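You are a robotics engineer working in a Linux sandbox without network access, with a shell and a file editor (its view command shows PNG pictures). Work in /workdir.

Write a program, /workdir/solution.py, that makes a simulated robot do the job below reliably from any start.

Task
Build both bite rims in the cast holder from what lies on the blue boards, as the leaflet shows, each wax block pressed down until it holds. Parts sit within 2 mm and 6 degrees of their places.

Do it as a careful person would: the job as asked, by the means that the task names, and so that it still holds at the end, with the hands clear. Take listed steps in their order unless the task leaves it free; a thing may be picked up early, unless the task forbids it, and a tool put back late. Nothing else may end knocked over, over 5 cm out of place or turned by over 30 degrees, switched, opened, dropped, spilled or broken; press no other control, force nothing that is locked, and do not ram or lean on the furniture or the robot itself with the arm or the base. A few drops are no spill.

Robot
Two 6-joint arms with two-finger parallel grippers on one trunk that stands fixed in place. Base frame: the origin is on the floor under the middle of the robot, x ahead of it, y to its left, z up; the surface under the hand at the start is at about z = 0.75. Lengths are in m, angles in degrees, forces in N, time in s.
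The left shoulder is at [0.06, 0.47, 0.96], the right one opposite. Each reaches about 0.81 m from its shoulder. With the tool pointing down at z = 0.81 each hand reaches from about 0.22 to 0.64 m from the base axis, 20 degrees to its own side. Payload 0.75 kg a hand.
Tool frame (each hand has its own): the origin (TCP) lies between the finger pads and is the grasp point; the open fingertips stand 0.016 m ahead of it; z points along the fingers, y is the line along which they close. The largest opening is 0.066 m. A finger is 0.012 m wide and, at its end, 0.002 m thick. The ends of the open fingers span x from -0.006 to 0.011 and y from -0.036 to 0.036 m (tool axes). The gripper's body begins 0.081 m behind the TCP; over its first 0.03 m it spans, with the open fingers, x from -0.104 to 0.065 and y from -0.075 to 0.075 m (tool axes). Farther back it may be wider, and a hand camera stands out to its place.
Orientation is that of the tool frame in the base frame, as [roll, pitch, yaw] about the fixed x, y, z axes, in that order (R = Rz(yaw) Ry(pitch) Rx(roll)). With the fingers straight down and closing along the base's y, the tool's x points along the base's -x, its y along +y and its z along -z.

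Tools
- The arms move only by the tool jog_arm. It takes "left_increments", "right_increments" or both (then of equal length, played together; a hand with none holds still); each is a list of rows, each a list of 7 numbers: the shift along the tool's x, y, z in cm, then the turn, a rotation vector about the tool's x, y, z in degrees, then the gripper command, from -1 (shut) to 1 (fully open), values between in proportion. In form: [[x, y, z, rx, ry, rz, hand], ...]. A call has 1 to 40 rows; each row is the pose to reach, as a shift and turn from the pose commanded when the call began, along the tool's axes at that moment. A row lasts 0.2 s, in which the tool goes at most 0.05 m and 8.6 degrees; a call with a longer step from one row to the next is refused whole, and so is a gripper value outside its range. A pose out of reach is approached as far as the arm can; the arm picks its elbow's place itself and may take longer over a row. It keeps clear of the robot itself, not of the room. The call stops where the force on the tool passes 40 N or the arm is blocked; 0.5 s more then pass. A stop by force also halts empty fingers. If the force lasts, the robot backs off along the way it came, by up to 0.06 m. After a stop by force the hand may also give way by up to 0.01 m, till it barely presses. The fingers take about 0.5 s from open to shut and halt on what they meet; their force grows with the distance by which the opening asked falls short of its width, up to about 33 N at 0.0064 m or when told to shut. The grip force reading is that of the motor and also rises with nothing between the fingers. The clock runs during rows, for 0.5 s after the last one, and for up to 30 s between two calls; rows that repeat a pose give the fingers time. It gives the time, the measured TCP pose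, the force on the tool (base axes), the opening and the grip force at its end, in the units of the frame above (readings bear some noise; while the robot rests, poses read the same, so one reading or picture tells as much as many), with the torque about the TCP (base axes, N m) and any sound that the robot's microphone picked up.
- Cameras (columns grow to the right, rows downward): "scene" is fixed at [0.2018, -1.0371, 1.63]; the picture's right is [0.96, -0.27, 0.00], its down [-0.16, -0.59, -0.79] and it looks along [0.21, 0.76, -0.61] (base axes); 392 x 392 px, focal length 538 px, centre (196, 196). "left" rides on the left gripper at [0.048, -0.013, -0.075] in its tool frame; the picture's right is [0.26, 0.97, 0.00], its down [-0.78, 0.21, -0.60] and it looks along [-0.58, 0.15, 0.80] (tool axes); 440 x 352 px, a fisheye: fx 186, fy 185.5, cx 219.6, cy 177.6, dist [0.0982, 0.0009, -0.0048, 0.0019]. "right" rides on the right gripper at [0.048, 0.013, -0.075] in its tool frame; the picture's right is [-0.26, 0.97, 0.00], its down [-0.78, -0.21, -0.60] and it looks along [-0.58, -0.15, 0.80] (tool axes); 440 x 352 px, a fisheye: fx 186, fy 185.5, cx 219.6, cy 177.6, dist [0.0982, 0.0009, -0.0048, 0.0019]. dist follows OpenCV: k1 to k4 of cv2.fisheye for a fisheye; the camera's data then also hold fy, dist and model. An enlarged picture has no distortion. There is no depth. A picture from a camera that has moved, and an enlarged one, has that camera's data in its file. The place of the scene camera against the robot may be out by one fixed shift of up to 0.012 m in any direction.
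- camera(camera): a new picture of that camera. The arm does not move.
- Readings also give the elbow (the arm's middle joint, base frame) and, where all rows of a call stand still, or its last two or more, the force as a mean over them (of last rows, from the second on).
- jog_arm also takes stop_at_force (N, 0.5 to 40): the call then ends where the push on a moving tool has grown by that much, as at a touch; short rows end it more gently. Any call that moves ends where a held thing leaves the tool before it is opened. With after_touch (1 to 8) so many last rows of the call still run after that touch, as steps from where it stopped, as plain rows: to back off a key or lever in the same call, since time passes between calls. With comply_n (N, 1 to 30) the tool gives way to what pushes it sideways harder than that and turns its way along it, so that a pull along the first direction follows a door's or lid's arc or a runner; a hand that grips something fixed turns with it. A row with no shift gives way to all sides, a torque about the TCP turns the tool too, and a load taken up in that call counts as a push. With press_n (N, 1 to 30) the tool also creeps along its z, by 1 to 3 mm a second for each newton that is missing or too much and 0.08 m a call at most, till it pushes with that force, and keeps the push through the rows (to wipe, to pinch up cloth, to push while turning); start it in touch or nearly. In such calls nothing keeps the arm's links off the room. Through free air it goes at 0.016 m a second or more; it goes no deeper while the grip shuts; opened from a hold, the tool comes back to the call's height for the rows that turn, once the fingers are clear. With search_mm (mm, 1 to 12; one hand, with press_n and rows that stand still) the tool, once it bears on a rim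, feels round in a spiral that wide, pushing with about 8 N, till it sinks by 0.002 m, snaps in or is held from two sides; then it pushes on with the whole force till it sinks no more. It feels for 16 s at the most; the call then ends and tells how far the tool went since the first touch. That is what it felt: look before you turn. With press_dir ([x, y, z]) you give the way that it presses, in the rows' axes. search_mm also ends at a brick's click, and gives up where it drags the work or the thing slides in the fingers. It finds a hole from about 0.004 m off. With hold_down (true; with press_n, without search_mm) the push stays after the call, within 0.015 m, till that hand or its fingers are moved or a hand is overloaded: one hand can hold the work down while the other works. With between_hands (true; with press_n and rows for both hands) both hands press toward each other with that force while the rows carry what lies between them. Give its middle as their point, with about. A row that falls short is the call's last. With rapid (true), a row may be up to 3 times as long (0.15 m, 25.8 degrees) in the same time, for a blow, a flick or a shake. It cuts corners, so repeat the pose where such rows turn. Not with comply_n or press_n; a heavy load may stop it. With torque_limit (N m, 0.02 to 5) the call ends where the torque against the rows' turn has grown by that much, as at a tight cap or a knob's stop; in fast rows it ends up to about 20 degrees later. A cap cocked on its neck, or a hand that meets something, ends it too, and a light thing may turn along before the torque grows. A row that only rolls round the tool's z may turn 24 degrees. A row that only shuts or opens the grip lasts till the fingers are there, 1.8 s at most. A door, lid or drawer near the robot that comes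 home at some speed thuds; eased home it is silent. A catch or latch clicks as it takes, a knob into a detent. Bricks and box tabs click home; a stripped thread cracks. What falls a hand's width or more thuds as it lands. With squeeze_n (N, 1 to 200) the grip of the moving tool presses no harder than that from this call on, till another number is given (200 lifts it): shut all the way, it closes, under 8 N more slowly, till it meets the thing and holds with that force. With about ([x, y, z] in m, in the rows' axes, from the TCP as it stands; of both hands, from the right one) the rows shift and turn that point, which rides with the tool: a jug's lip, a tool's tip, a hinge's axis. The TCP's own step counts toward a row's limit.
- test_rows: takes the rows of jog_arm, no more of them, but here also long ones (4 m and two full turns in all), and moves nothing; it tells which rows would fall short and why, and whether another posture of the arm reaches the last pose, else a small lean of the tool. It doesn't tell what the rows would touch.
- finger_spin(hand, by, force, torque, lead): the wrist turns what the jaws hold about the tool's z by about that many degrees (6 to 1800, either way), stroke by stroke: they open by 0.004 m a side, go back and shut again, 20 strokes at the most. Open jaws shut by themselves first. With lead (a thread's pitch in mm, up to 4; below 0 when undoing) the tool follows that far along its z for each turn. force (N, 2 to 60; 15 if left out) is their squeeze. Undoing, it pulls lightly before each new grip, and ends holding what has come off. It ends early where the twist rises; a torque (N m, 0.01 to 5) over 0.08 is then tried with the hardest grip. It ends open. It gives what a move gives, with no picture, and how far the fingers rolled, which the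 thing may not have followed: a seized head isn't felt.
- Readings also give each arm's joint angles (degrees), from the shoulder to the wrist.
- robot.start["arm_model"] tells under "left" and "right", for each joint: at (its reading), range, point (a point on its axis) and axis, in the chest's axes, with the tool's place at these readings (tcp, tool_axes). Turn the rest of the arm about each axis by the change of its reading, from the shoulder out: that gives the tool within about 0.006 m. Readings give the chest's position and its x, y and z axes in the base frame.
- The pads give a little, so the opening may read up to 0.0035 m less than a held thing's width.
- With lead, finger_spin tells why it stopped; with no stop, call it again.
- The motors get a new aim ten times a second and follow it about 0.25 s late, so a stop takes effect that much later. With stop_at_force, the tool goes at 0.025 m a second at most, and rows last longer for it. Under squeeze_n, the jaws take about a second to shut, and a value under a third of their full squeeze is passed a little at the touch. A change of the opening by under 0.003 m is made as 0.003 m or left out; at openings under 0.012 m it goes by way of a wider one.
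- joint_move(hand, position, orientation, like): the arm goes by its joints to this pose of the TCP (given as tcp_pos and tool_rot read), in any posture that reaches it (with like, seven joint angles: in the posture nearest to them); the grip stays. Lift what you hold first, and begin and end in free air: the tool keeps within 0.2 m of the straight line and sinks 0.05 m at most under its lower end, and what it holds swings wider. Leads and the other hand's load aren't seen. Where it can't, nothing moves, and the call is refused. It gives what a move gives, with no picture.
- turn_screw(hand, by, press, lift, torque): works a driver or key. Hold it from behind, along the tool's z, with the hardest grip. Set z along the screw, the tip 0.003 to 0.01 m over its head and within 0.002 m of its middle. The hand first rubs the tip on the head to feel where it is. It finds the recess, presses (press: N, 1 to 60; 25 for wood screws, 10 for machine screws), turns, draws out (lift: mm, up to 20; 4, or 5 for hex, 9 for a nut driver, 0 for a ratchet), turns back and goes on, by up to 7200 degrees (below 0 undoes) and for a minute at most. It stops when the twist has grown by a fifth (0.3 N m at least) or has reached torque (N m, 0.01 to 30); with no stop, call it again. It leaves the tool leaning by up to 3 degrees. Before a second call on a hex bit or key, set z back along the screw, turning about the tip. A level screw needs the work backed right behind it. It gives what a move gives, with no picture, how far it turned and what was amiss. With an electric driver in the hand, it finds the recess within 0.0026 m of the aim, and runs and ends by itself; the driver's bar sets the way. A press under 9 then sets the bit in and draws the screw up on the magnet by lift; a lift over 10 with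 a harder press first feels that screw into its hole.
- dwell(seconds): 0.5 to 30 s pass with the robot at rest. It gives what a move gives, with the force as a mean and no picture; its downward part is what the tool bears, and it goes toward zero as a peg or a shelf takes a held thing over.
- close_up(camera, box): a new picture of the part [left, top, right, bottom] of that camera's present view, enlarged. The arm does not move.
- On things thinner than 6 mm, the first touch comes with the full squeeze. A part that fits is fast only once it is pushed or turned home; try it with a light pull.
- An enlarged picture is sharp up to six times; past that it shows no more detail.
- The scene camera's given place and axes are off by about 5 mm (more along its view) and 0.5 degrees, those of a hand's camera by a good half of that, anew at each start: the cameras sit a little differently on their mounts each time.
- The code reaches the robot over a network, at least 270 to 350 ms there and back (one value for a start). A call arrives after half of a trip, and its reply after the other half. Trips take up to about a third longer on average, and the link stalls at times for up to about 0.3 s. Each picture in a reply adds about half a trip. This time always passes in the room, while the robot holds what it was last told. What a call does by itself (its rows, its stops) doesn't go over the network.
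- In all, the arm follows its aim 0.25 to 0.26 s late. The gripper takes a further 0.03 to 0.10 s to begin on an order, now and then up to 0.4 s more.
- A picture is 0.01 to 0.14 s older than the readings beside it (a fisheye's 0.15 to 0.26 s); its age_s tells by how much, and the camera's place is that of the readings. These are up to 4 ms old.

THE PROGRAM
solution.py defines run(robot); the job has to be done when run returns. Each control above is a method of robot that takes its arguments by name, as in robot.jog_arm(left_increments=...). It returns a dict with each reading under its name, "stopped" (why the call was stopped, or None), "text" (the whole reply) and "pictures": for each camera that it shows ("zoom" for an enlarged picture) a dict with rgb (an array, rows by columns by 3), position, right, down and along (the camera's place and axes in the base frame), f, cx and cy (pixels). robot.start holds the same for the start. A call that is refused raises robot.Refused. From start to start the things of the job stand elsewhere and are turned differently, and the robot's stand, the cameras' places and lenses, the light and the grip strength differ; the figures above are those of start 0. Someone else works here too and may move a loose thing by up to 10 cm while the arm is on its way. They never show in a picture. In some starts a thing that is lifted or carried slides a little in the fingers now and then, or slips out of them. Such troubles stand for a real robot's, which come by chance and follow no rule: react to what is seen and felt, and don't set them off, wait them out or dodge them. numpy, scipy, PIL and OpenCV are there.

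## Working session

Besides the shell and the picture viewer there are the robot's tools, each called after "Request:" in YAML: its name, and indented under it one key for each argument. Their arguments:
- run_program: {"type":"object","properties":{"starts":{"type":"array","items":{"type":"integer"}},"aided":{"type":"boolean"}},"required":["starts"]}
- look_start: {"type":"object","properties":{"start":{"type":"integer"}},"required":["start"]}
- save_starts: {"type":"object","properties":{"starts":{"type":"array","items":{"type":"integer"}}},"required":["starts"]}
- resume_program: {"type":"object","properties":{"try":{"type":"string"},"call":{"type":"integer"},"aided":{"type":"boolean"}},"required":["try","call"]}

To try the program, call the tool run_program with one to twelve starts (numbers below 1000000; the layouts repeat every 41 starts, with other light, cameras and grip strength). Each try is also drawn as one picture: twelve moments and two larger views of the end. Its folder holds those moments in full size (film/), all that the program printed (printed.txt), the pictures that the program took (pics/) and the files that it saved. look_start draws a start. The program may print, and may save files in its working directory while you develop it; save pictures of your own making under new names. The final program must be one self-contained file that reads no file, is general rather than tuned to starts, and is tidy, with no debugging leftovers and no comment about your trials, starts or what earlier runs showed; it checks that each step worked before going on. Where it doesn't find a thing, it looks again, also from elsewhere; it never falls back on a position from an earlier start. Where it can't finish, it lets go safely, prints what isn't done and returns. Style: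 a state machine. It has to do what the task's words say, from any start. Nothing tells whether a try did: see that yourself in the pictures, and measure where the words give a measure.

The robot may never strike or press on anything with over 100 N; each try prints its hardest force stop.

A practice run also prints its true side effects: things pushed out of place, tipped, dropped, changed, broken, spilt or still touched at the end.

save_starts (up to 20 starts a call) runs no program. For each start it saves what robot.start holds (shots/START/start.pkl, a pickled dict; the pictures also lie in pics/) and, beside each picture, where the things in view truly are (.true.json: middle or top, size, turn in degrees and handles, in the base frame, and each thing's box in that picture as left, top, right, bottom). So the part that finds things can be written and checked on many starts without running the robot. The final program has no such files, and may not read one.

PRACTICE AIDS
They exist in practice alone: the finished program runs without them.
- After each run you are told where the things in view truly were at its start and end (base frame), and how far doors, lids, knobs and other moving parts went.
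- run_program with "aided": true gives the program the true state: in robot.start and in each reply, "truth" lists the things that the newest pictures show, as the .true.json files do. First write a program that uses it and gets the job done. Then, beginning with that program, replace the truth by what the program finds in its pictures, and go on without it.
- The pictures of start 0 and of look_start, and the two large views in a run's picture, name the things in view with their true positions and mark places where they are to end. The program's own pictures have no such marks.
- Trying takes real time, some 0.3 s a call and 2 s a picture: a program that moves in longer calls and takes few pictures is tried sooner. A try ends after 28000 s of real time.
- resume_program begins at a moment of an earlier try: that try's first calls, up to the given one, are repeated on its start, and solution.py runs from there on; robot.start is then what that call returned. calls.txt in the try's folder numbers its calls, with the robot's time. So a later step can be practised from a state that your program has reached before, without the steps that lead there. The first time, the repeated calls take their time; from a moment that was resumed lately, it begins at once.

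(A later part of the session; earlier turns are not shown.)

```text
truly, at the end (base frame, m): twin cast holder middle [0.406, 0.12, 0.758], turned -63.0 degrees; mint upper jaw cast middle [0.385, 0.16, 0.773], turned -63.0 degrees; upper baseplate middle [0.384, 0.159, 0.784], turned -63.0 degrees; yellow lower jaw cast middle [0.279, 0.186, 0.766], turned -89.0 degrees; lower baseplate middle [0.348, -0.083, 0.763], turned -31.0 degrees; curved wax block middle [0.375, 0.154, 0.795], turned -61.0 degrees; straight red wax block middle [0.407, 0.149, 0.795], turned 117.0 degrees; straight red wax block middle [0.389, 0.183, 0.795], turned -65.0 degrees; straight pink wax block middle [0.38, -0.234, 0.755], turned 93.0 degrees; straight pink wax block middle [0.474, -0.171, 0.764], turned 58.0 degrees; brass flame snuffer middle [0.527, 0.292, 0.756], turned -100.0 degrees; left bite rim board middle [0.348, 0.375, 0.754], turned -91.0 degrees; right bite rim board middle [0.434, -0.124, 0.754], turned -93.0 degrees; plaster mixing spatula middle [0.633, 0.341, 0.755], turned -28.0 degrees; green mixing bowl middle [0.583, 0.462, 0.788], turned -91.0 degrees; mint cast with wax rim middle [0.583, -0.438, 0.766], turned -88.0 degrees
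truly, parts that move: kitchen scale tare button slides from 0 (shut) to 2 (open) mm: -0 at the start, -0 to -0 on the way, -0 at the end; tooth case lid turns from 0 (shut) to 150 (open) degrees: -0 at the start, -0 to -0 on the way, -0 at the end; tooth case lid turns from 0 (shut) to 150 (open) degrees: -0 at the start, -0 to -0 on the way, -0 at the end; tooth case lid turns from 0 (shut) to 150 (open) degrees: -0 at the start, -0 to -0 on the way, -0 at the end; tooth case lid turns from 0 (shut) to 150 (open) degrees: -0 at the start, -0 to -0 on the way, -0 at the end; articulator upper arm turns from 0 (shut) to 115 (open) degrees: -0 at the start, -0 to -0 on the way, -0 at the end; top bench drawer unit drawer slides from 0 (shut) to 495 (open) mm: 0 at the start, 0 to 0 on the way, 0 at the end
Setback in grasp: the left arm was stopped: stopped in row 8 (left hand): the force on the tool passed its limit at 54 N (the readings are from after the stop); the commanded pose is now the measured one
Setback in grasp: the fingers have not closed on the first red block
Setback in grasp: the left arm was stopped: stopped in row 4 (left hand): the force on the tool passed its limit at 40 N (the readings are from after the stop); the commanded pose is now the measured one
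Traceback (most recent call last):
  File "solution.py", line 1608, in run
    try: _run(Recorder(robot))
         ~~~~^^^^^^^^^^^^^^^^^
  File "solution.py", line 1548, in run
    Job(robot).run()
    ~~~~~~~~~~~~~~^^
  File "solution.py", line 1268, in run
    state = state()
  File "solution.py", line 1583, in g
    try: r=f(s,*a,**k)
           ~^^^^^^^^^^
  File "solution.py", line 1499, in press
    arm.press(apply(self.held, part.shape.middle), [6, 10, 14, 19, 25])
    ~~~~~~~~~^^^^^^^^^^^^^^^^^^^^^^^^^^^^^^^^^^^^^^^^^^^^^^^^^^^^^^^^^^
  File "solution.py", line 1587, in g
    after(s,r,len(LOG)-n,*a,**k);return r
    ~~~~~^^^^^^^^^^^^^^^^^^^^^^^
  File "solution.py", line 1597, in <lambda>
    _wrap(Arm,'press',lambda s,r,n,*a,**k:say('    press',n-1,[e['reply'].get(s.side+'_mean force') for e in LOG[-n:]][-2]))
                                                              ~~~~~~~~~~~~~~~~~~~~~~~~~~~~~~~~~~~~~~~~~~~~~~~~~~~~~~~~^^^^
IndexError: list index out of range
calls 437 cpu 94

start 3: the program ran to its end; ended at 1539 s after 622 calls; force stops 0; side effects: none; picture: runs/015_start3/film.png
truly, at the start (base frame, m): twin cast holder middle [0.522, -0.046, 0.758], turned -93.0 degrees; mint upper jaw cast middle [0.496, 0.319, 0.767], turned 54.0 degrees; upper baseplate middle [0.373, 0.392, 0.755], turned 63.0 degrees; yellow lower jaw cast middle [0.55, -0.271, 0.766], turned -134.0 degrees; lower baseplate middle [0.36, -0.342, 0.763], turned -10.0 degrees; curved wax block middle [0.425, -0.024, 0.756], turned -166.0 degrees; straight red wax block middle [0.41, 0.036, 0.756], turned 162.0 degrees; straight red wax block middle [0.337, 0.034, 0.756], turned 115.0 degrees; straight pink wax block middle [0.415, -0.084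, 0.756], turned 127.0 degrees; straight pink wax block middle [0.358, -0.067, 0.756], turned -9.0 degrees; left bite rim board middle [0.396, 0.211, 0.754], turned -91.0 degrees; right bite rim board middle [0.411, -0.272, 0.754], turned -90.0 degrees; brass flame snuffer middle [0.577, 0.142, 0.756], turned -100.0 degrees; plaster mixing spatula middle [0.683, 0.191, 0.755], turned -28.0 degrees; green mixing bowl middle [0.63, 0.31, 0.788], turned -90.0 degrees
truly, at the end (base frame, m): twin cast holder middle [0.522, -0.046, 0.758], turned -93.0 degrees; mint upper jaw cast middle [0.524, -0.001, 0.773], turned -93.0 degrees; upper baseplate middle [0.522, 0.0, 0.782], turned -93.0 degrees; yellow lower jaw cast middle [0.55, -0.271, 0.766], turned -134.0 degrees; lower baseplate middle [0.36, -0.342, 0.763], turned -10.0 degrees; curved wax block middle [0.511, 0.0, 0.793], turned -92.0 degrees; straight red wax block middle [0.538, 0.002, 0.784], turned -87.0 degrees; straight red wax block middle [0.538, 0.019, 0.793], turned -92.0 degrees; straight pink wax block middle [0.415, -0.084, 0.756], turned 127.0 degrees; straight pink wax block middle [0.358, -0.067, 0.756], turned -9.0 degrees; right bite rim board middle [0.411, -0.272, 0.754], turned -90.0 degrees; left bite rim board middle [0.4, 0.207, 0.754], turned -89.0 degrees; kitchen scale tare button middle [0.594, 0.425, 0.769], slid to -0.0 (shut 0.0, open 0.002); green mixing bowl middle [0.63, 0.31, 0.788], turned -90.0 degrees; mint cast with wax rim middle [0.632, -0.588, 0.766], turned -88.0 degrees; beige note middle [0.743, -0.497, 1.012], turned -90.0 degrees
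truly, parts that move: kitchen scale tare button slides from 0 (shut) to 2 (open) mm: -0 at the start, -0 to -0 on the way, -0 at the end; top bench drawer unit drawer slides from 0 (shut) to 495 (open) mm: 0 at the start, 0 to 0 on the way, 0 at the end; articulator upper arm turns from 0 (shut) to 115 (open) degrees: -0 at the start, -0 to -0 on the way, -0 at the end
Setback in align: the second red block cannot be brought over its place
Setback in carry: there is no place to bring the second red block
Setback in carry: there is no place to bring the second red block
Setback in recover: there is no place to bring the second red block
Setback in carry: there is no place to bring the second red block
Setback in carry: there is no place to bring the second red block
Setback in recover: there is no place to bring the second red block
Setback in carry: there is no place to bring the second red block
Setback in carry: there is no place to bring the second red block
Not done: second red block, yellow cast, lower baseplate, first pink block, second pink block
calls 623 cpu 142

start 4: the program ran to its end; ended at 1913 s after 790 calls; force stops 6, the hardest at 45 N; side effects: rims right was pushed out of place; picture: runs/015_start4/film.png
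truly, at the start (base frame, m): twin cast holder middle [0.546, -0.086, 0.758], turned 1.0 degrees; mint upper jaw cast middle [0.423, 0.201, 0.769], turned 40.0 degrees; upper baseplate middle [0.442, 0.104, 0.763], turned -109.0 degrees; yellow lower jaw cast middle [0.49, -0.477, 0.766], turned 128.0 degrees; lower baseplate middle [0.551, -0.259, 0.755], turned -30.0 degrees; curved wax block middle [0.336, 0.314, 0.756], turned 150.0 degrees; straight red wax block middle [0.295, 0.26, 0.756], turned 59.0 degrees; straight red wax block middle [0.378, -0.047, 0.756], turned -5.0 degrees; straight pink wax block middle [0.368, -0.116, 0.756], turned 143.0 degrees; straight pink wax block middle [0.55, -0.323, 0.756], turned -29.0 degrees; left bite rim board middle [0.426, 0.149, 0.754], turned -94.0 degrees; right bite rim board middle [0.415, -0.3, 0.754], turned -90.0 degrees; brass flame snuffer middle [0.577, 0.092, 0.756], turned -100.0 degrees; green mixing bowl middle [0.63, 0.26, 0.788], turned -90.0 degrees; plaster mixing spatula middle [0.683, 0.141, 0.755], turned -28.0 degrees
truly, at the end (base frame, m): twin cast holder middle [0.546, -0.086, 0.758], turned 1.0 degrees; mint upper jaw cast middle [0.5, -0.087, 0.773], turned 2.0 degrees; upper baseplate middle [0.5, -0.089, 0.782], turned 2.0 degrees; yellow lower jaw cast middle [0.59, -0.085, 0.778], turned 1.0 degrees; lower baseplate middle [0.59, -0.083, 0.782], turned 1.0 degrees; curved wax block middle [0.5, -0.1, 0.793], turned 2.0 degrees; straight red wax block middle [0.48, -0.074, 0.793], turned -179.0 degrees; straight red wax block middle [0.519, -0.073, 0.793], turned 2.0 degrees; straight pink wax block middle [0.611, -0.072, 0.793], turned 1.0 degrees; straight pink wax block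 middle [0.571, -0.075, 0.793], turned -179.0 degrees; right bite rim board middle [0.491, -0.279, 0.754], turned -85.0 degrees; left bite rim board middle [0.426, 0.149, 0.754], turned -94.0 degrees; mint cast with wax rim middle [0.632, -0.638, 0.766], turned -88.0 degrees; green mixing bowl middle [0.63, 0.26, 0.788], turned -90.0 degrees; yellow note middle [0.742, -0.432, 1.027], turned -90.0 degrees; kitchen scale middle [0.68, 0.43, 0.759], turned -90.0 degrees
truly, parts that move: top bench drawer unit drawer slides from 0 (shut) to 495 (open) mm: 0 at the start, 0 to 0 on the way, 0 at the end; tooth case lid turns from 0 (shut) to 150 (open) degrees: -0 at the start, -0 to -0 on the way, -0 at the end; tooth case lid turns from 0 (shut) to 150 (open) degrees: -0 at the start, -0 to -0 on the way, -0 at the end; tooth case lid turns from 0 (shut) to 150 (open) degrees: -0 at the start, -0 to -0 on the way, -0 at the end; articulator upper arm turns from 0 (shut) to 115 (open) degrees: -0 at the start, -0 to -0 on the way, -0 at the end; kitchen scale tare button slides from 0 (shut) to 2 (open) mm: -0 at the start, -0 to -0 on the way, -0 at the end; second bench drawer unit drawer slides from 0 (shut) to 495 (open) mm: 0 at the start, 0 to 0 on the way, 0 at the end
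Setback in calibrate: the views of the holder disagree
Setback in grasp: the fingers have not closed on the curved block
Setback in grasp: the right arm was stopped: stopped in row 12 (right hand): the force on the tool passed its limit at 40 N (the readings are from after the stop); the commanded pose is now the measured one
Setback in grasp: the right arm was stopped: stopped in row 7 (right hand): the force on the tool passed its limit at 40 N (the readings are from after the stop); the commanded pose is now the measured one
Setback in grasp: the fingers have not closed on the first pink block
Setback in grasp: the right arm was stopped: stopped in row 11 (right hand): the force on the tool passed its limit at 41 N (the readings are from after the stop); the commanded pose is now the measured one
Setback in grasp: the first pink block is not where it was expected
Setback in grasp: the first pink block is not where it was expected
Setback in grasp: the right arm was stopped: stopped in row 5 (right hand): the force on the tool passed its limit at 40 N (the readings are from after the stop); the commanded pose is now the measured one
Setback in grasp: the right arm was stopped: stopped in row 19 (right hand): the force on the tool passed its limit at 40 N (the readings are from after the stop); the commanded pose is now the measured one
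Setback in grasp: the right arm was stopped: stopped in row 14 (right hand): the force on the tool passed its limit at 45 N (the readings are from after the stop); the commanded pose is now the measured one
Setback in grasp: the second pink block is not where it was expected
Setback in press: the second pink block does not take hold
Setback in press: the second pink block does not take hold
Setback in press: the second pink block does not take hold
Setback in press: the second pink block does not take hold
Setback in press: the second pink block does not take hold
Not done: second pink block
calls 791 cpu 153

start 5: the program ran to its end; ended at 749 s after 357 calls; force stops 0; side effects: none; picture: runs/015_start5/film.png
truly, at the start (base frame, m): twin cast holder middle [0.59, 0.075, 0.758], turned 84.0 degrees; mint upper jaw cast middle [0.53, 0.397, 0.768], turned 92.0 degrees; upper baseplate middle [0.546, 0.312, 0.763], turned -158.0 degrees; yellow lower jaw cast middle [0.551, -0.312, 0.766], turned 107.0 degrees; lower baseplate middle [0.434, -0.28, 0.759], turned -115.0 degrees; curved wax block middle [0.456, 0.04, 0.756], turned -90.0 degrees; straight red wax block middle [0.413, 0.189, 0.764], turned -148.0 degrees; straight red wax block middle [0.497, -0.005, 0.756], turned 149.0 degrees; straight pink wax block middle [0.345, -0.223, 0.756], turned 127.0 degrees; straight pink wax block middle [0.592, -0.216, 0.756], turned -172.0 degrees; right bite rim board middle [0.472, -0.157, 0.754], turned -88.0 degrees; left bite rim board middle [0.462, 0.286, 0.754], turned -88.0 degrees
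truly, at the end (base frame, m): twin cast holder middle [0.59, 0.075, 0.758], turned 84.0 degrees; mint upper jaw cast middle [0.584, 0.031, 0.773], turned 84.0 degrees; upper baseplate middle [0.586, 0.031, 0.782], turned 84.0 degrees; yellow lower jaw cast middle [0.551, -0.312, 0.766], turned 107.0 degrees; lower baseplate middle [0.434, -0.28, 0.759], turned -115.0 degrees; curved wax block middle [0.578, 0.061, 0.787], turned 86.0 degrees; straight red wax block middle [0.415, 0.187, 0.764], turned -148.0 degrees; straight red wax block middle [0.497, -0.005, 0.756], turned 149.0 degrees; straight pink wax block middle [0.345, -0.223, 0.756], turned 127.0 degrees; straight pink wax block middle [0.592, -0.216, 0.756], turned -172.0 degrees; left bite rim board middle [0.464, 0.285, 0.754], turned -88.0 degrees; kitchen scale tare button middle [0.644, 0.525, 0.769], slid to -0.0 (shut 0.0, open 0.002); green mixing bowl middle [0.68, 0.41, 0.788], turned -90.0 degrees; right bite rim board middle [0.472, -0.157, 0.754], turned -88.0 degrees
truly, parts that move: kitchen scale tare button slides from 0 (shut) to 2 (open) mm: -0 at the start, -0 to -0 on the way, -0 at the end; top bench drawer unit drawer slides from 0 (shut) to 495 (open) mm: 0 at the start, 0 to 0 on the way, 0 at the end; articulator upper arm turns from 0 (shut) to 115 (open) degrees: -0 at the start, -0 to -0 on the way, -0 at the end
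Setback in align: the curved block cannot be brought over its place
Setback in grasp: the curved block is not where it was expected
Setback in align: the curved block is not where it was expected
Setback in set_down: the curved block is not where it was expected
Setback in align: the curved block is not where it was expected
Setback in align: the curved block is not where it was expected
Setback in set_down: the curved block is not where it was expected
Setback in align: the curved block is not where it was expected
Setback in align: the curved block is not where it was expected
Not done: curved block, first red block, second red block, yellow cast, lower baseplate, first pink block, second pink block
calls 358 cpu 64

start 7: the program ran to its end; ended at 687 s after 392 calls; force stops 2, the hardest at 45 N; side effects: note was pushed out of place; white dish was pushed out of place; note was dropped, not set down; picture: runs/015_start7/film.png
truly, at the start (base frame, m): twin cast holder middle [0.418, 0.129, 0.758], turned -43.0 degrees; mint upper jaw cast middle [0.305, 0.455, 0.769], turned -49.0 degrees; upper baseplate middle [0.248, 0.143, 0.755], turned -180.0 degrees; yellow lower jaw cast middle [0.276, 0.226, 0.771], turned -175.0 degrees; lower baseplate middle [0.455, -0.184, 0.755], turned 93.0 degrees; curved wax block middle [0.213, 0.374, 0.762], turned 80.0 degrees; straight red wax block middle [0.389, 0.505, 0.756], turned 101.0 degrees; straight red wax block middle [0.209, 0.263, 0.756], turned 151.0 degrees; straight pink wax block middle [0.389, -0.145, 0.764], turned 164.0 degrees; straight pink wax block middle [0.232, 0.053, 0.756], turned -50.0 degrees; right bite rim board middle [0.304, -0.112, 0.754], turned -90.0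 degrees; left bite rim board middle [0.315, 0.35, 0.754], turned -90.0 degrees; yellow note middle [0.642, -0.232, 1.027], turned -90.0 degrees; brass flame snuffer middle [0.477, 0.292, 0.756], turned -100.0 degrees; black phone middle [0.663, -0.08, 0.829], turned -46.0 degrees; white plastic dish middle [0.655, -0.214, 1.067], turned -90.0 degrees
truly, at the end (base frame, m): twin cast holder middle [0.418, 0.129, 0.758], turned -43.0 degrees; upper baseplate middle [0.384, 0.159, 0.782], turned -44.0 degrees; yellow lower jaw cast middle [0.276, 0.225, 0.77], turned -175.0 degrees; lower baseplate middle [0.455, -0.184, 0.755], turned 93.0 degrees; curved wax block middle [0.208, 0.375, 0.76], turned 90.0 degrees; straight red wax block middle [0.389, 0.505, 0.756], turned 101.0 degrees; straight red wax block middle [0.209, 0.263, 0.756], turned 151.0 degrees; straight pink wax block middle [0.389, -0.145, 0.764], turned 164.0 degrees; straight pink wax block middle [0.232, 0.053, 0.756], turned -50.0 degrees; left bite rim board middle [0.316, 0.35, 0.754], turned -90.0 degrees; green mixing bowl middle [0.53, 0.46, 0.788], turned -90.0 degrees; kitchen scale tare button middle [0.494, 0.575, 0.769], slid to -0.0 (shut 0.0, open 0.002); mint cast with wax rim middle [0.533, -0.437, 0.766], turned -88.0 degrees; steel wax spatula middle [0.527, -0.576, 0.754], turned 94.0 degrees; brass flame snuffer middle [0.477, 0.292, 0.756], turned -100.0 degrees; beige note middle [0.643, -0.347, 1.012], turned -90.0 degrees
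truly, parts that move: kitchen scale tare button slides from 0 (shut) to 2 (open) mm: -0 at the start, -0 to -0 on the way, -0 at the end; tooth case lid turns from 0 (shut) to 150 (open) degrees: -0 at the start, -0 to -0 on the way, -0 at the end; tooth case lid turns from 0 (shut) to 150 (open) degrees: -0 at the start, -0 to -0 on the way, -0 at the end; tooth case lid turns from 0 (shut) to 150 (open) degrees: -0 at the start, -0 to -0 on the way, -0 at the end; tooth case lid turns from 0 (shut) to 150 (open) degrees: -0 at the start, -0 to -0 on the way, -0 at the end; tooth case lid turns from 0 (shut) to 150 (open) degrees: -0 at the start, -0 to -0 on the way, -0 at the end; articulator upper arm turns from 0 (shut) to 115 (open) degrees: -0 at the start, -0 to -0 on the way, -0 at the end
Setback in survey: the right arm was stopped: stopped in row 11 (right hand): the arm was blocked (hand on something outside); the commanded pose is now the measured one
Setback in survey: the right arm was stopped: stopped in row 5 (right hand): the force on the tool passed its limit at 45 N (the readings are from after the stop); the commanded pose is now the measured one
Setback in survey: the right arm was stopped: stopped in row 8 (right hand): the force on the tool passed its limit at 40 N (the readings are from after the stop); the commanded pose is now the measured one
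Setback in grasp: the fingers have not closed on the curved block
Setback in grasp: the fingers have not closed on the curved block
Setback in grasp: the fingers have not closed on the curved block
Setback in approach: the curved block is not where it was expected
Setback in approach: the curved block is not where it was expected
Setback in approach: the curved block is not where it was expected
Setback in grasp: the fingers have not closed on the curved block
Setback in grasp: the fingers have not closed on the curved block
Setback in grasp: the fingers have not closed on the curved block
Not done: curved block, first red block, second red block, yellow cast, lower baseplate, first pink block, second pink block
calls 393 cpu 69

start 8: the program did not end by itself; ended at 18965 s after 61851 calls; force stops 0; side effects: none; picture: runs/015_start8/film.png
truly, at the start (base frame, m): twin cast holder middle [0.475, 0.018, 0.758], turned -76.0 degrees; mint upper jaw cast middle [0.519, 0.361, 0.767], turned -71.0 degrees; upper baseplate middle [0.456, 0.202, 0.763], turned -90.0 degrees; yellow lower jaw cast middle [0.646, -0.13, 0.766], turned -169.0 degrees; lower baseplate middle [0.499, -0.267, 0.763], turned 16.0 degrees; curved wax block middle [0.369, 0.413, 0.756], turned -166.0 degrees; straight red wax block middle [0.393, 0.296, 0.764], turned 89.0 degrees; straight red wax block middle [0.322, 0.031, 0.756], turned -149.0 degrees; straight pink wax block middle [0.373, 0.006, 0.756], turned 48.0 degrees; straight pink wax block middle [0.327, -0.063, 0.756], turned -45.0 degrees; left bite rim board middle [0.415, 0.25, 0.754], turned -90.0 degrees; brass flame snuffer middle [0.577, 0.192, 0.756], turned -100.0 degrees; green mixing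 bowl middle [0.63, 0.36, 0.788], turned -90.0 degrees; right bite rim board middle [0.414, -0.2, 0.754], turned -90.0 degrees; plaster mixing spatula middle [0.683, 0.241, 0.755], turned -28.0 degrees; top bench drawer unit drawer middle [0.549, 0.35, 0.636], slid to 0.0 (shut 0.0, open 0.495)
truly, at the end (base frame, m): twin cast holder middle [0.475, 0.018, 0.758], turned -76.0 degrees; mint upper jaw cast middle [0.465, 0.062, 0.773], turned -76.0 degrees; upper baseplate middle [0.463, 0.062, 0.782], turned -76.0 degrees; yellow lower jaw cast middle [0.487, -0.027, 0.778], turned -75.0 degrees; lower baseplate middle [0.49, -0.026, 0.782], turned -76.0 degrees; curved wax block middle [0.453, 0.059, 0.793], turned -77.0 degrees; straight red wax block middle [0.483, 0.046, 0.793], turned -79.0 degrees; straight red wax block middle [0.473, 0.084, 0.793], turned 106.0 degrees; straight pink wax block middle [0.359, 0.046, 0.756], turned 180.0 degrees; straight pink wax block middle [0.327, -0.063, 0.756], turned -45.0 degrees; right bite rim board middle [0.414, -0.2, 0.754], turned -90.0 degrees; left bite rim board middle [0.416, 0.25, 0.754], turned -90.0 degrees; brass flame snuffer middle [0.577, 0.192, 0.756], turned -100.0 degrees; mint cast with wax rim middle [0.633, -0.537, 0.766], turned -88.0 degrees; cream note middle [0.735, -0.528, 1.012], turned -90.0 degrees; beige note middle [0.743, -0.447, 1.012], turned -90.0 degrees
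truly, parts that move: top bench drawer unit drawer slides from 0 (shut) to 495 (open) mm: 0 at the start, 0 to 0 on the way, 0 at the end; kitchen scale tare button slides from 0 (shut) to 2 (open) mm: -0 at the start, -0 to -0 on the way, -0 at the end; tooth case lid turns from 0 (shut) to 150 (open) degrees: -0 at the start, -0 to -0 on the way, -0 at the end; tooth case lid turns from 0 (shut) to 150 (open) degrees: -0 at the start, -0 to -0 on the way, -0 at the end; articulator upper arm turns from 0 (shut) to 115 (open) degrees: -0 at the start, -0 to -0 on the way, -0 at the end; second bench drawer unit drawer slides from 0 (shut) to 495 (open) mm: 0 at the start, 0 to 0 on the way, 0 at the end; tooth case lid turns from 0 (shut) to 150 (open) degrees: -0 at the start, -0 to -0 on the way, -0 at the end
; nothing moved
Setback in finish: row 1 steps farther than a row can; nothing moved
Setback in finish: row 1 steps farther than a row can; nothing moved
Setback in finish: row 1 steps farther than a row can; nothing moved
Setback in finish: row 1 steps farther than a row can; nothing moved
Setback in finish: row 1 steps farther than a row can; nothing moved
Setback in finish: row 1 steps farther than a row can; nothing moved
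Setback in finish: row 1 steps farther than a row can; nothing moved
Setback in finish: row 1 steps farther than a row can; nothing moved
Setback in finish: row 1 steps farther than a row can; nothing moved
Setback in finish: row 1 steps farther than a row can; nothing moved
Setback in finish: row 1 steps farther than a row can; nothing moved
Setback in finish: row 1 steps farther than a row can; nothing moved
Setback in finish: row 1 steps farther than a row can; nothing moved
Setback in finish: row 1 steps farther than a row can; nothing moved
Setback in finish: row 1 steps farther than a row can; nothing moved
Setback in finish: row 1 steps farther than a row can; nothing moved
Setback in finish: row 1 steps farther than a row can; nothing moved
Setback in finish: row 1 steps farther than a row can; nothing moved
Setback in finish: row 1 steps farther than a row can; nothing moved
Setback in finish: row 1 steps farther than a row can; nothing moved
Setback in finish: row 1 steps farther than a row can; nothing moved
Setback in finish: row 1 steps farther than a row can; nothing moved
Setback in finish: row 1 steps farther than a row can; nothing moved
Setback in finish: row 1 steps farther than a row can; nothing moved
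Setback in finish: row 1 steps farther than a row can; nothing moved
Setback in finish: row 1 steps farther than a row can; nothing moved
Setback in finish: row 1 steps farther than a row can; nothing moved
Setback in finish: row 1 steps farther than a row can; nothing moved
Setback in finish: row 1 steps farther than a row can; nothing moved
Setback in finish: row 1 steps farther than a row can; nothing moved
Setback in finish: row 1 steps farther than a row can; nothing moved
Setback in finish: row 1 steps farther than a row can; nothing moved
Setback in finish: row 1 steps farther than a row can; nothing moved
Setback in finish: row 1 steps farther than a row can; nothing moved
Setback in finish: row 1 steps farther than a row can; nothing moved
Setback in finish: row 1 steps farther than a row can; nothing moved

start 10: the program ran to its end; ended at 1404 s after 696 calls; force stops 0; side effects: none; picture: runs/015_start10/film.png
truly, at the start (base frame, m): twin cast holder middle [0.485, -0.013, 0.758], turned -84.0 degrees; mint upper jaw cast middle [0.436, 0.377, 0.761], turned -176.0 degrees; upper baseplate middle [0.368, 0.171, 0.763], turned 55.0 degrees; yellow lower jaw cast middle [0.644, -0.177, 0.766], turned -143.0 degrees; lower baseplate middle [0.344, -0.157, 0.763], turned 12.0 degrees; curved wax block middle [0.36, -0.044, 0.756], turned -154.0 degrees; straight red wax block middle [0.487, 0.258, 0.764], turned 26.0 degrees; straight red wax block middle [0.376, 0.015, 0.756], turned -93.0 degrees; straight pink wax block middle [0.342, 0.054, 0.756], turned 117.0 degrees; straight pink wax block middle [0.316, -0.357, 0.755], turned -122.0 degrees; left bite rim board middle [0.421, 0.204, 0.754], turned -91.0 degrees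; brass flame snuffer middle [0.577, 0.142, 0.756], turned -100.0 degrees; right bite rim board middle [0.405, -0.247, 0.754], turned -90.0 degrees; green mixing bowl middle [0.63, 0.31, 0.788], turned -90.0 degrees; kitchen scale tare button middle [0.594, 0.425, 0.769], slid to -0.0 (shut 0.0, open 0.002); plaster mixing spatula middle [0.683, 0.191, 0.755], turned -28.0 degrees
truly, at the end (base frame, m): twin cast holder middle [0.485, -0.013, 0.758], turned -84.0 degrees; mint upper jaw cast middle [0.481, 0.032, 0.773], turned -84.0 degrees; upper baseplate middle [0.479, 0.032, 0.782], turned -84.0 degrees; yellow lower jaw cast middle [0.49, -0.058, 0.778], turned -85.0 degrees; lower baseplate middle [0.493, -0.058, 0.782], turned -85.0 degrees; curved wax block middle [0.468, 0.031, 0.793], turned -84.0 degrees; straight red wax block middle [0.496, 0.014, 0.793], turned 96.0 degrees; straight red wax block middle [0.493, 0.053, 0.793], turned -84.0 degrees; straight pink wax block middle [0.499, -0.037, 0.793], turned 95.0 degrees; straight pink wax block middle [0.502, -0.078, 0.793], turned -84.0 degrees; right bite rim board middle [0.405, -0.247, 0.754], turned -90.0 degrees; kitchen scale tare button middle [0.594, 0.425, 0.769], slid to -0.0 (shut 0.0, open 0.002); left bite rim board middle [0.421, 0.203, 0.754], turned -91.0 degrees; green mixing bowl middle [0.63, 0.31, 0.788], turned -90.0 degrees; mint cast with wax rim middle [0.633, -0.587, 0.766], turned -88.0 degrees; beige note middle [0.743, -0.497, 1.012], turned -90.0 degrees
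truly, parts that move: kitchen scale tare button slides from 0 (shut) to 2 (open) mm: -0 at the start, -0 to -0 on the way, -0 at the end; top bench drawer unit drawer slides from 0 (shut) to 495 (open) mm: 0 at the start, 0 to 0 on the way, 0 at the end; tooth case lid turns from 0 (shut) to 150 (open) degrees: -0 at the start, -0 to -0 on the way, -0 at the end; articulator upper arm turns from 0 (shut) to 115 (open) degrees: -0 at the start, -0 to -0 on the way, -0 at the end; second bench drawer unit drawer slides from 0 (shut) to 495 (open) mm: 0 at the start, 0 to 0 on the way, 0 at the end
Setback in grasp: the fingers have not closed on the curved block
Setback in press: the curved block does not take hold
Setback in press: the curved block does not take hold
Setback in grasp: the right arm was stopped: stopped in row 7 (right hand): the held thing left the tool; the commanded pose is now the measured one
Setback in press: the second red block does not take hold
Setback in press: the second red block does not take hold
Setback in press: the second red block does not take hold
Setback in press: the second pink block does not take hold
Setback in press: the second pink block does not take hold
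Setback in press: the second pink block does not take hold
Setback in press: the second pink block does not take hold
Setback in press: the second pink block does not take hold
Setback in press: the second pink block does not take hold
Setback in press: the second pink block does not take hold
Setback in press: the second pink block does not take hold
Setback in press: the second pink block does not take hold
Not done: second pink block
calls 697 cpu 83

start 11: the program ran to its end; ended at 860 s after 421 calls; force stops 0; side effects: none; picture: runs/015_start11/film.png
truly, at the start (base frame, m): twin cast holder middle [0.503, 0.058, 0.758], turned -89.0 degrees; mint upper jaw cast middle [0.4, 0.323, 0.769], turned -64.0 degrees; upper baseplate middle [0.342, 0.142, 0.755], turned 113.0 degrees; yellow lower jaw cast middle [0.319, -0.246, 0.774], turned -34.0 degrees; lower baseplate middle [0.372, -0.04, 0.761], turned -166.0 degrees; curved wax block middle [0.401, 0.486, 0.756], turned 106.0 degrees; straight red wax block middle [0.4, 0.07, 0.756], turned -50.0 degrees; straight red wax block middle [0.482, -0.061, 0.764], turned -136.0 degrees; straight pink wax block middle [0.315, -0.145, 0.764], turned 77.0 degrees; straight pink wax block middle [0.49, -0.14, 0.762], turned -88.0 degrees; left bite rim board middle [0.398, 0.304, 0.754], turned -90.0 degrees; brass flame snuffer middle [0.577, 0.242, 0.756], turned -100.0 degrees; green mixing bowl middle [0.63, 0.41, 0.788], turned -90.0 degrees; right bite rim board middle [0.391, -0.149, 0.754], turned -90.0 degrees; plaster mixing spatula middle [0.683, 0.291, 0.755], turned -28.0 degrees; kitchen scale tare button middle [0.594, 0.525, 0.769], slid to -0.0 (shut 0.0, open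 0.002)
truly, at the end (base frame, m): twin cast holder middle [0.503, 0.058, 0.758], turned -89.0 degrees; mint upper jaw cast middle [0.4, 0.323, 0.769], turned -64.0 degrees; upper baseplate middle [0.342, 0.142, 0.755], turned 113.0 degrees; yellow lower jaw cast middle [0.319, -0.246, 0.774], turned -34.0 degrees; lower baseplate middle [0.372, -0.04, 0.761], turned -166.0 degrees; curved wax block middle [0.401, 0.486, 0.756], turned 106.0 degrees; straight red wax block middle [0.4, 0.07, 0.756], turned -50.0 degrees; straight red wax block middle [0.482, -0.061, 0.764], turned -136.0 degrees; straight pink wax block middle [0.315, -0.145, 0.764], turned 77.0 degrees; straight pink wax block middle [0.49, -0.14, 0.762], turned -88.0 degrees; left bite rim board middle [0.398, 0.304, 0.754], turned -90.0 degrees; kitchen scale tare button middle [0.594, 0.525, 0.769], slid to -0.0 (shut 0.0, open 0.002); green mixing bowl middle [0.63, 0.41, 0.788], turned -90.0 degrees; mint cast with wax rim middle [0.632, -0.488, 0.766], turned -88.0 degrees; right bite rim board middle [0.391, -0.149, 0.754], turned -90.0 degrees; brass flame snuffer middle [0.577, 0.242, 0.756], turned -100.0 degrees
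truly, parts that move: kitchen scale tare button slides from 0 (shut) to 2 (open) mm: -0 at the start, -0 to -0 on the way, -0 at the end; top bench drawer unit drawer slides from 0 (shut) to 495 (open) mm: 0 at the start, 0 to 0 on the way, 0 at the end; tooth case lid turns from 0 (shut) to 150 (open) degrees: -0 at the start, -0 to -0 on the way, -0 at the end; articulator upper arm turns from 0 (shut) to 115 (open) degrees: -0 at the start, -0 to -0 on the way, -0 at the end
Setback in choose: the mint cast has not been found
Setback in choose: the mint cast has not been found
Setback in choose: the mint cast has not been found
Setback in choose: the mint cast has not been found
Setback in choose: the mint cast has not been found
Setback in choose: the mint cast has not been found
Setback in choose: the mint cast has not been found
Setback in choose: the mint cast has not been found
Setback in choose: the mint cast has not been found
Not done: mint cast, upper baseplate, curved block, first red block, second red block, yellow cast, lower baseplate, first pink block, second pink block
calls 422 cpu 46

start 14: the program ran to its end; ended at 699 s after 330 calls; force stops 0; side effects: rims front is still touched; picture: runs/015_start14/film.png
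truly, at the start (base frame, m): twin cast holder middle [0.542, 0.06, 0.758], turned 155.0 degrees; mint upper jaw cast middle [0.497, 0.416, 0.769], turned 7.0 degrees; upper baseplate middle [0.464, 0.28, 0.763], turned 59.0 degrees; yellow lower jaw cast middle [0.404, -0.1, 0.774], turned -57.0 degrees; lower baseplate middle [0.545, -0.218, 0.763], turned 113.0 degrees; curved wax block middle [0.35, 0.012, 0.756], turned 59.0 degrees; straight red wax block middle [0.387, 0.313, 0.764], turned 169.0 degrees; straight red wax block middle [0.404, 0.072, 0.756], turned 122.0 degrees; straight pink wax block middle [0.331, -0.195, 0.756], turned -71.0 degrees; straight pink wax block middle [0.464, -0.316, 0.756], turned -43.0 degrees; left bite rim board middle [0.443, 0.323, 0.754], turned -90.0 degrees; brass flame snuffer middle [0.577, 0.242, 0.756], turned -100.0 degrees; right bite rim board middle [0.463, -0.146, 0.754], turned -92.0 degrees; plaster mixing spatula middle [0.683, 0.291, 0.755], turned -28.0 degrees; green mixing bowl middle [0.63, 0.41, 0.788], turned -90.0 degrees
truly, at the end (base frame, m): twin cast holder middle [0.542, 0.06, 0.758], turned 155.0 degrees; mint upper jaw cast middle [0.583, 0.04, 0.773], turned 155.0 degrees; upper baseplate middle [0.584, 0.042, 0.782], turned 156.0 degrees; yellow lower jaw cast middle [0.404, -0.1, 0.774], turned -57.0 degrees; lower baseplate middle [0.545, -0.218, 0.763], turned 113.0 degrees; curved wax block middle [0.305, 0.475, 0.987], turned -6.0 degrees; straight red wax block middle [0.387, 0.313, 0.764], turned 169.0 degrees; straight red wax block middle [0.404, 0.072, 0.756], turned 122.0 degrees; straight pink wax block middle [0.331, -0.195, 0.756], turned -71.0 degrees; straight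 pink wax block middle [0.464, -0.316, 0.756], turned -43.0 degrees; left bite rim board middle [0.443, 0.323, 0.754], turned -90.0 degrees; green mixing bowl middle [0.632, 0.417, 0.788], turned -91.0 degrees; mint cast with wax rim middle [0.633, -0.487, 0.766], turned -88.0 degrees; brass flame snuffer middle [0.577, 0.242, 0.756], turned -100.0 degrees; cream note middle [0.735, -0.478, 1.012], turned -90.0 degrees; steel wax spatula middle [0.627, -0.626, 0.754], turned 94.0 degrees
truly, parts that move: top bench drawer unit drawer slides from 0 (shut) to 495 (open) mm: 0 at the start, 0 to 0 on the way, 0 at the end; tooth case lid turns from 0 (shut) to 150 (open) degrees: -0 at the start, -0 to -0 on the way, -0 at the end; articulator upper arm turns from 0 (shut) to 115 (open) degrees: -0 at the start, -0 to -0 on the way, -0 at the end; kitchen scale tare button slides from 0 (shut) to 2 (open) mm: -0 at the start, -0 to -0 on the way, -0 at the end; second bench drawer unit drawer slides from 0 (shut) to 495 (open) mm: 0 at the start, 0 to 0 on the way, 0 at the end
Setback in grasp: the left arm was stopped: stopped in row 5 (left hand): the held thing left the tool; the commanded pose is now the measured one
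Setback in grasp: the fingers have not closed on the curved block
Setback in grasp: the fingers have not closed on the curved block
Setback in grasp: the fingers have not closed on the curved block
Setback in grasp: the fingers have not closed on the curved block
Setback in grasp: the fingers have not closed on the curved block
Setback in grasp: the fingers have not closed on the curved block
Setback in grasp: the fingers have not closed on the curved block
Setback in grasp: the fingers have not closed on the curved block
Setback in grasp: the fingers have not closed on the curved block
Not done: curved block, first red block, second red block, yellow cast, lower baseplate, first pink block, second pink block
calls 331 cpu 55

start 16: the program ran to its end; ended at 1108 s after 569 calls; force stops 1, the hardest at 52 N; side effects: none; picture: runs/015_start16/film.png
truly, at the start (base frame, m): twin cast holder middle [0.443, 0.008, 0.758], turned -77.0 degrees; mint upper jaw cast middle [0.385, 0.248, 0.769], turned -73.0 degrees; upper baseplate middle [0.379, 0.434, 0.755], turned 128.0 degrees; yellow lower jaw cast middle [0.301, -0.108, 0.77], turned 162.0 degrees; lower baseplate middle [0.485, -0.264, 0.759], turned -153.0 degrees; curved wax block middle [0.418, 0.153, 0.763], turned 59.0 degrees; straight red wax block middle [0.342, 0.153, 0.764], turned 25.0 degrees; straight red wax block middle [0.289, 0.239, 0.764], turned 94.0 degrees; straight pink wax block middle [0.276, 0.038, 0.756], turned -95.0 degrees; straight pink wax block middle [0.325, 0.007, 0.756], turned 28.0 degrees; green mixing bowl middle [0.58, 0.36, 0.788], turned -90.0 degrees; left bite rim board middle [0.365, 0.25, 0.754], turned -90.0 degrees; brass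 flame snuffer middle [0.527, 0.192, 0.756], turned -100.0 degrees; kitchen scale tare button middle [0.544, 0.475, 0.769], slid to -0.0 (shut 0.0, open 0.002); right bite rim board middle [0.368, -0.24, 0.754], turned -91.0 degrees; plaster mixing spatula middle [0.633, 0.241, 0.755], turned -28.0 degrees
truly, at the end (base frame, m): twin cast holder middle [0.443, 0.009, 0.758], turned -77.0 degrees; mint upper jaw cast middle [0.433, 0.053, 0.773], turned -78.0 degrees; upper baseplate middle [0.431, 0.053, 0.782], turned -79.0 degrees; yellow lower jaw cast middle [0.301, -0.108, 0.77], turned 162.0 degrees; lower baseplate middle [0.485, -0.264, 0.759], turned -153.0 degrees; curved wax block middle [0.42, 0.051, 0.793], turned -77.0 degrees; straight red wax block middle [0.443, 0.075, 0.793], turned -79.0 degrees; straight red wax block middle [0.45, 0.037, 0.793], turned -77.0 degrees; straight pink wax block middle [0.276, 0.038, 0.756], turned -95.0 degrees; straight pink wax block middle [0.325, 0.007, 0.756], turned 28.0 degrees; right bite rim board middle [0.368, -0.24, 0.754], turned -91.0 degrees; left bite rim board middle [0.38, 0.238, 0.754], turned -88.0 degrees; green mixing bowl middle [0.58, 0.36, 0.788], turned -90.0 degrees; mint cast with wax rim middle [0.583, -0.537, 0.766], turned -88.0 degrees; cream note middle [0.685, -0.528, 1.012], turned -90.0 degrees; beige note middle [0.693, -0.447, 1.012], turned -90.0 degrees
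truly, parts that move: kitchen scale tare button slides from 0 (shut) to 2 (open) mm: -0 at the start, -0 to -0 on the way, -0 at the end; tooth case lid turns from 0 (shut) to 150 (open) degrees: -0 at the start, -0 to -0 on the way, -0 at the end; tooth case lid turns from 0 (shut) to 150 (open) degrees: -0 at the start, -0 to -0 on the way, -0 at the end; tooth case lid turns from 0 (shut) to 150 (open) degrees: -0 at the start, -0 to -0 on the way, -0 at the end; tooth case lid turns from 0 (shut) to 150 (open) degrees: -0 at the start, -0 to -0 on the way, -0 at the end; articulator upper arm turns from 0 (shut) to 115 (open) degrees: -0 at the start, -0 to -0 on the way, -0 at the end
Setback in grasp: the left arm was stopped: stopped in row 8 (left hand): the force on the tool passed its limit at 52 N (the readings are from after the stop); the commanded pose is now the measured one
Setback in press: the second red block does not take hold
Setback in press: the second red block does not take hold
Setback in press: the second red block does not take hold
Setback in press: the second red block does not take hold
Setback in press: the second red block does not take hold
Setback in press: the second red block does not take hold
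Setback in press: the second red block does not take hold
Setback in press: the second red block does not take hold
Not done: second red block, yellow cast, lower baseplate, first pink block, second pink block
calls 570 cpu 90
```

```bash
cd /workdir; ls; wc -l src/*; ls runs | tail -20; du -sh runs; df -h /workdir | tail -1
```

```text
__pycache__
dev
pics
runs
shots
solution.py
src
start0
view
   10 src/0_head.py
   73 src/a_geometry.py
   87 src/b_mesh.py
  102 src/c_parts.py
   63 src/d_picture.py
  145 src/e_fit.py
  250 src/f_arm.py
   88 src/g_find.py
   73 src/h_calibrate.py
  256 src/i_parts.py
   95 src/j_plan.py
  306 src/k_job.py
 1548 total
011_start3
011_start4
011_start5
011_start7
011_start8
012_start13
013_start13
014_start13
015_start0
015_start1
015_start10
015_start11
015_start14
015_start16
015_start2
015_start3
015_start4
015_start5
015_start7
015_start8
1.8G	runs
/dev/vda        252G  3.5G   78G   5% /
```

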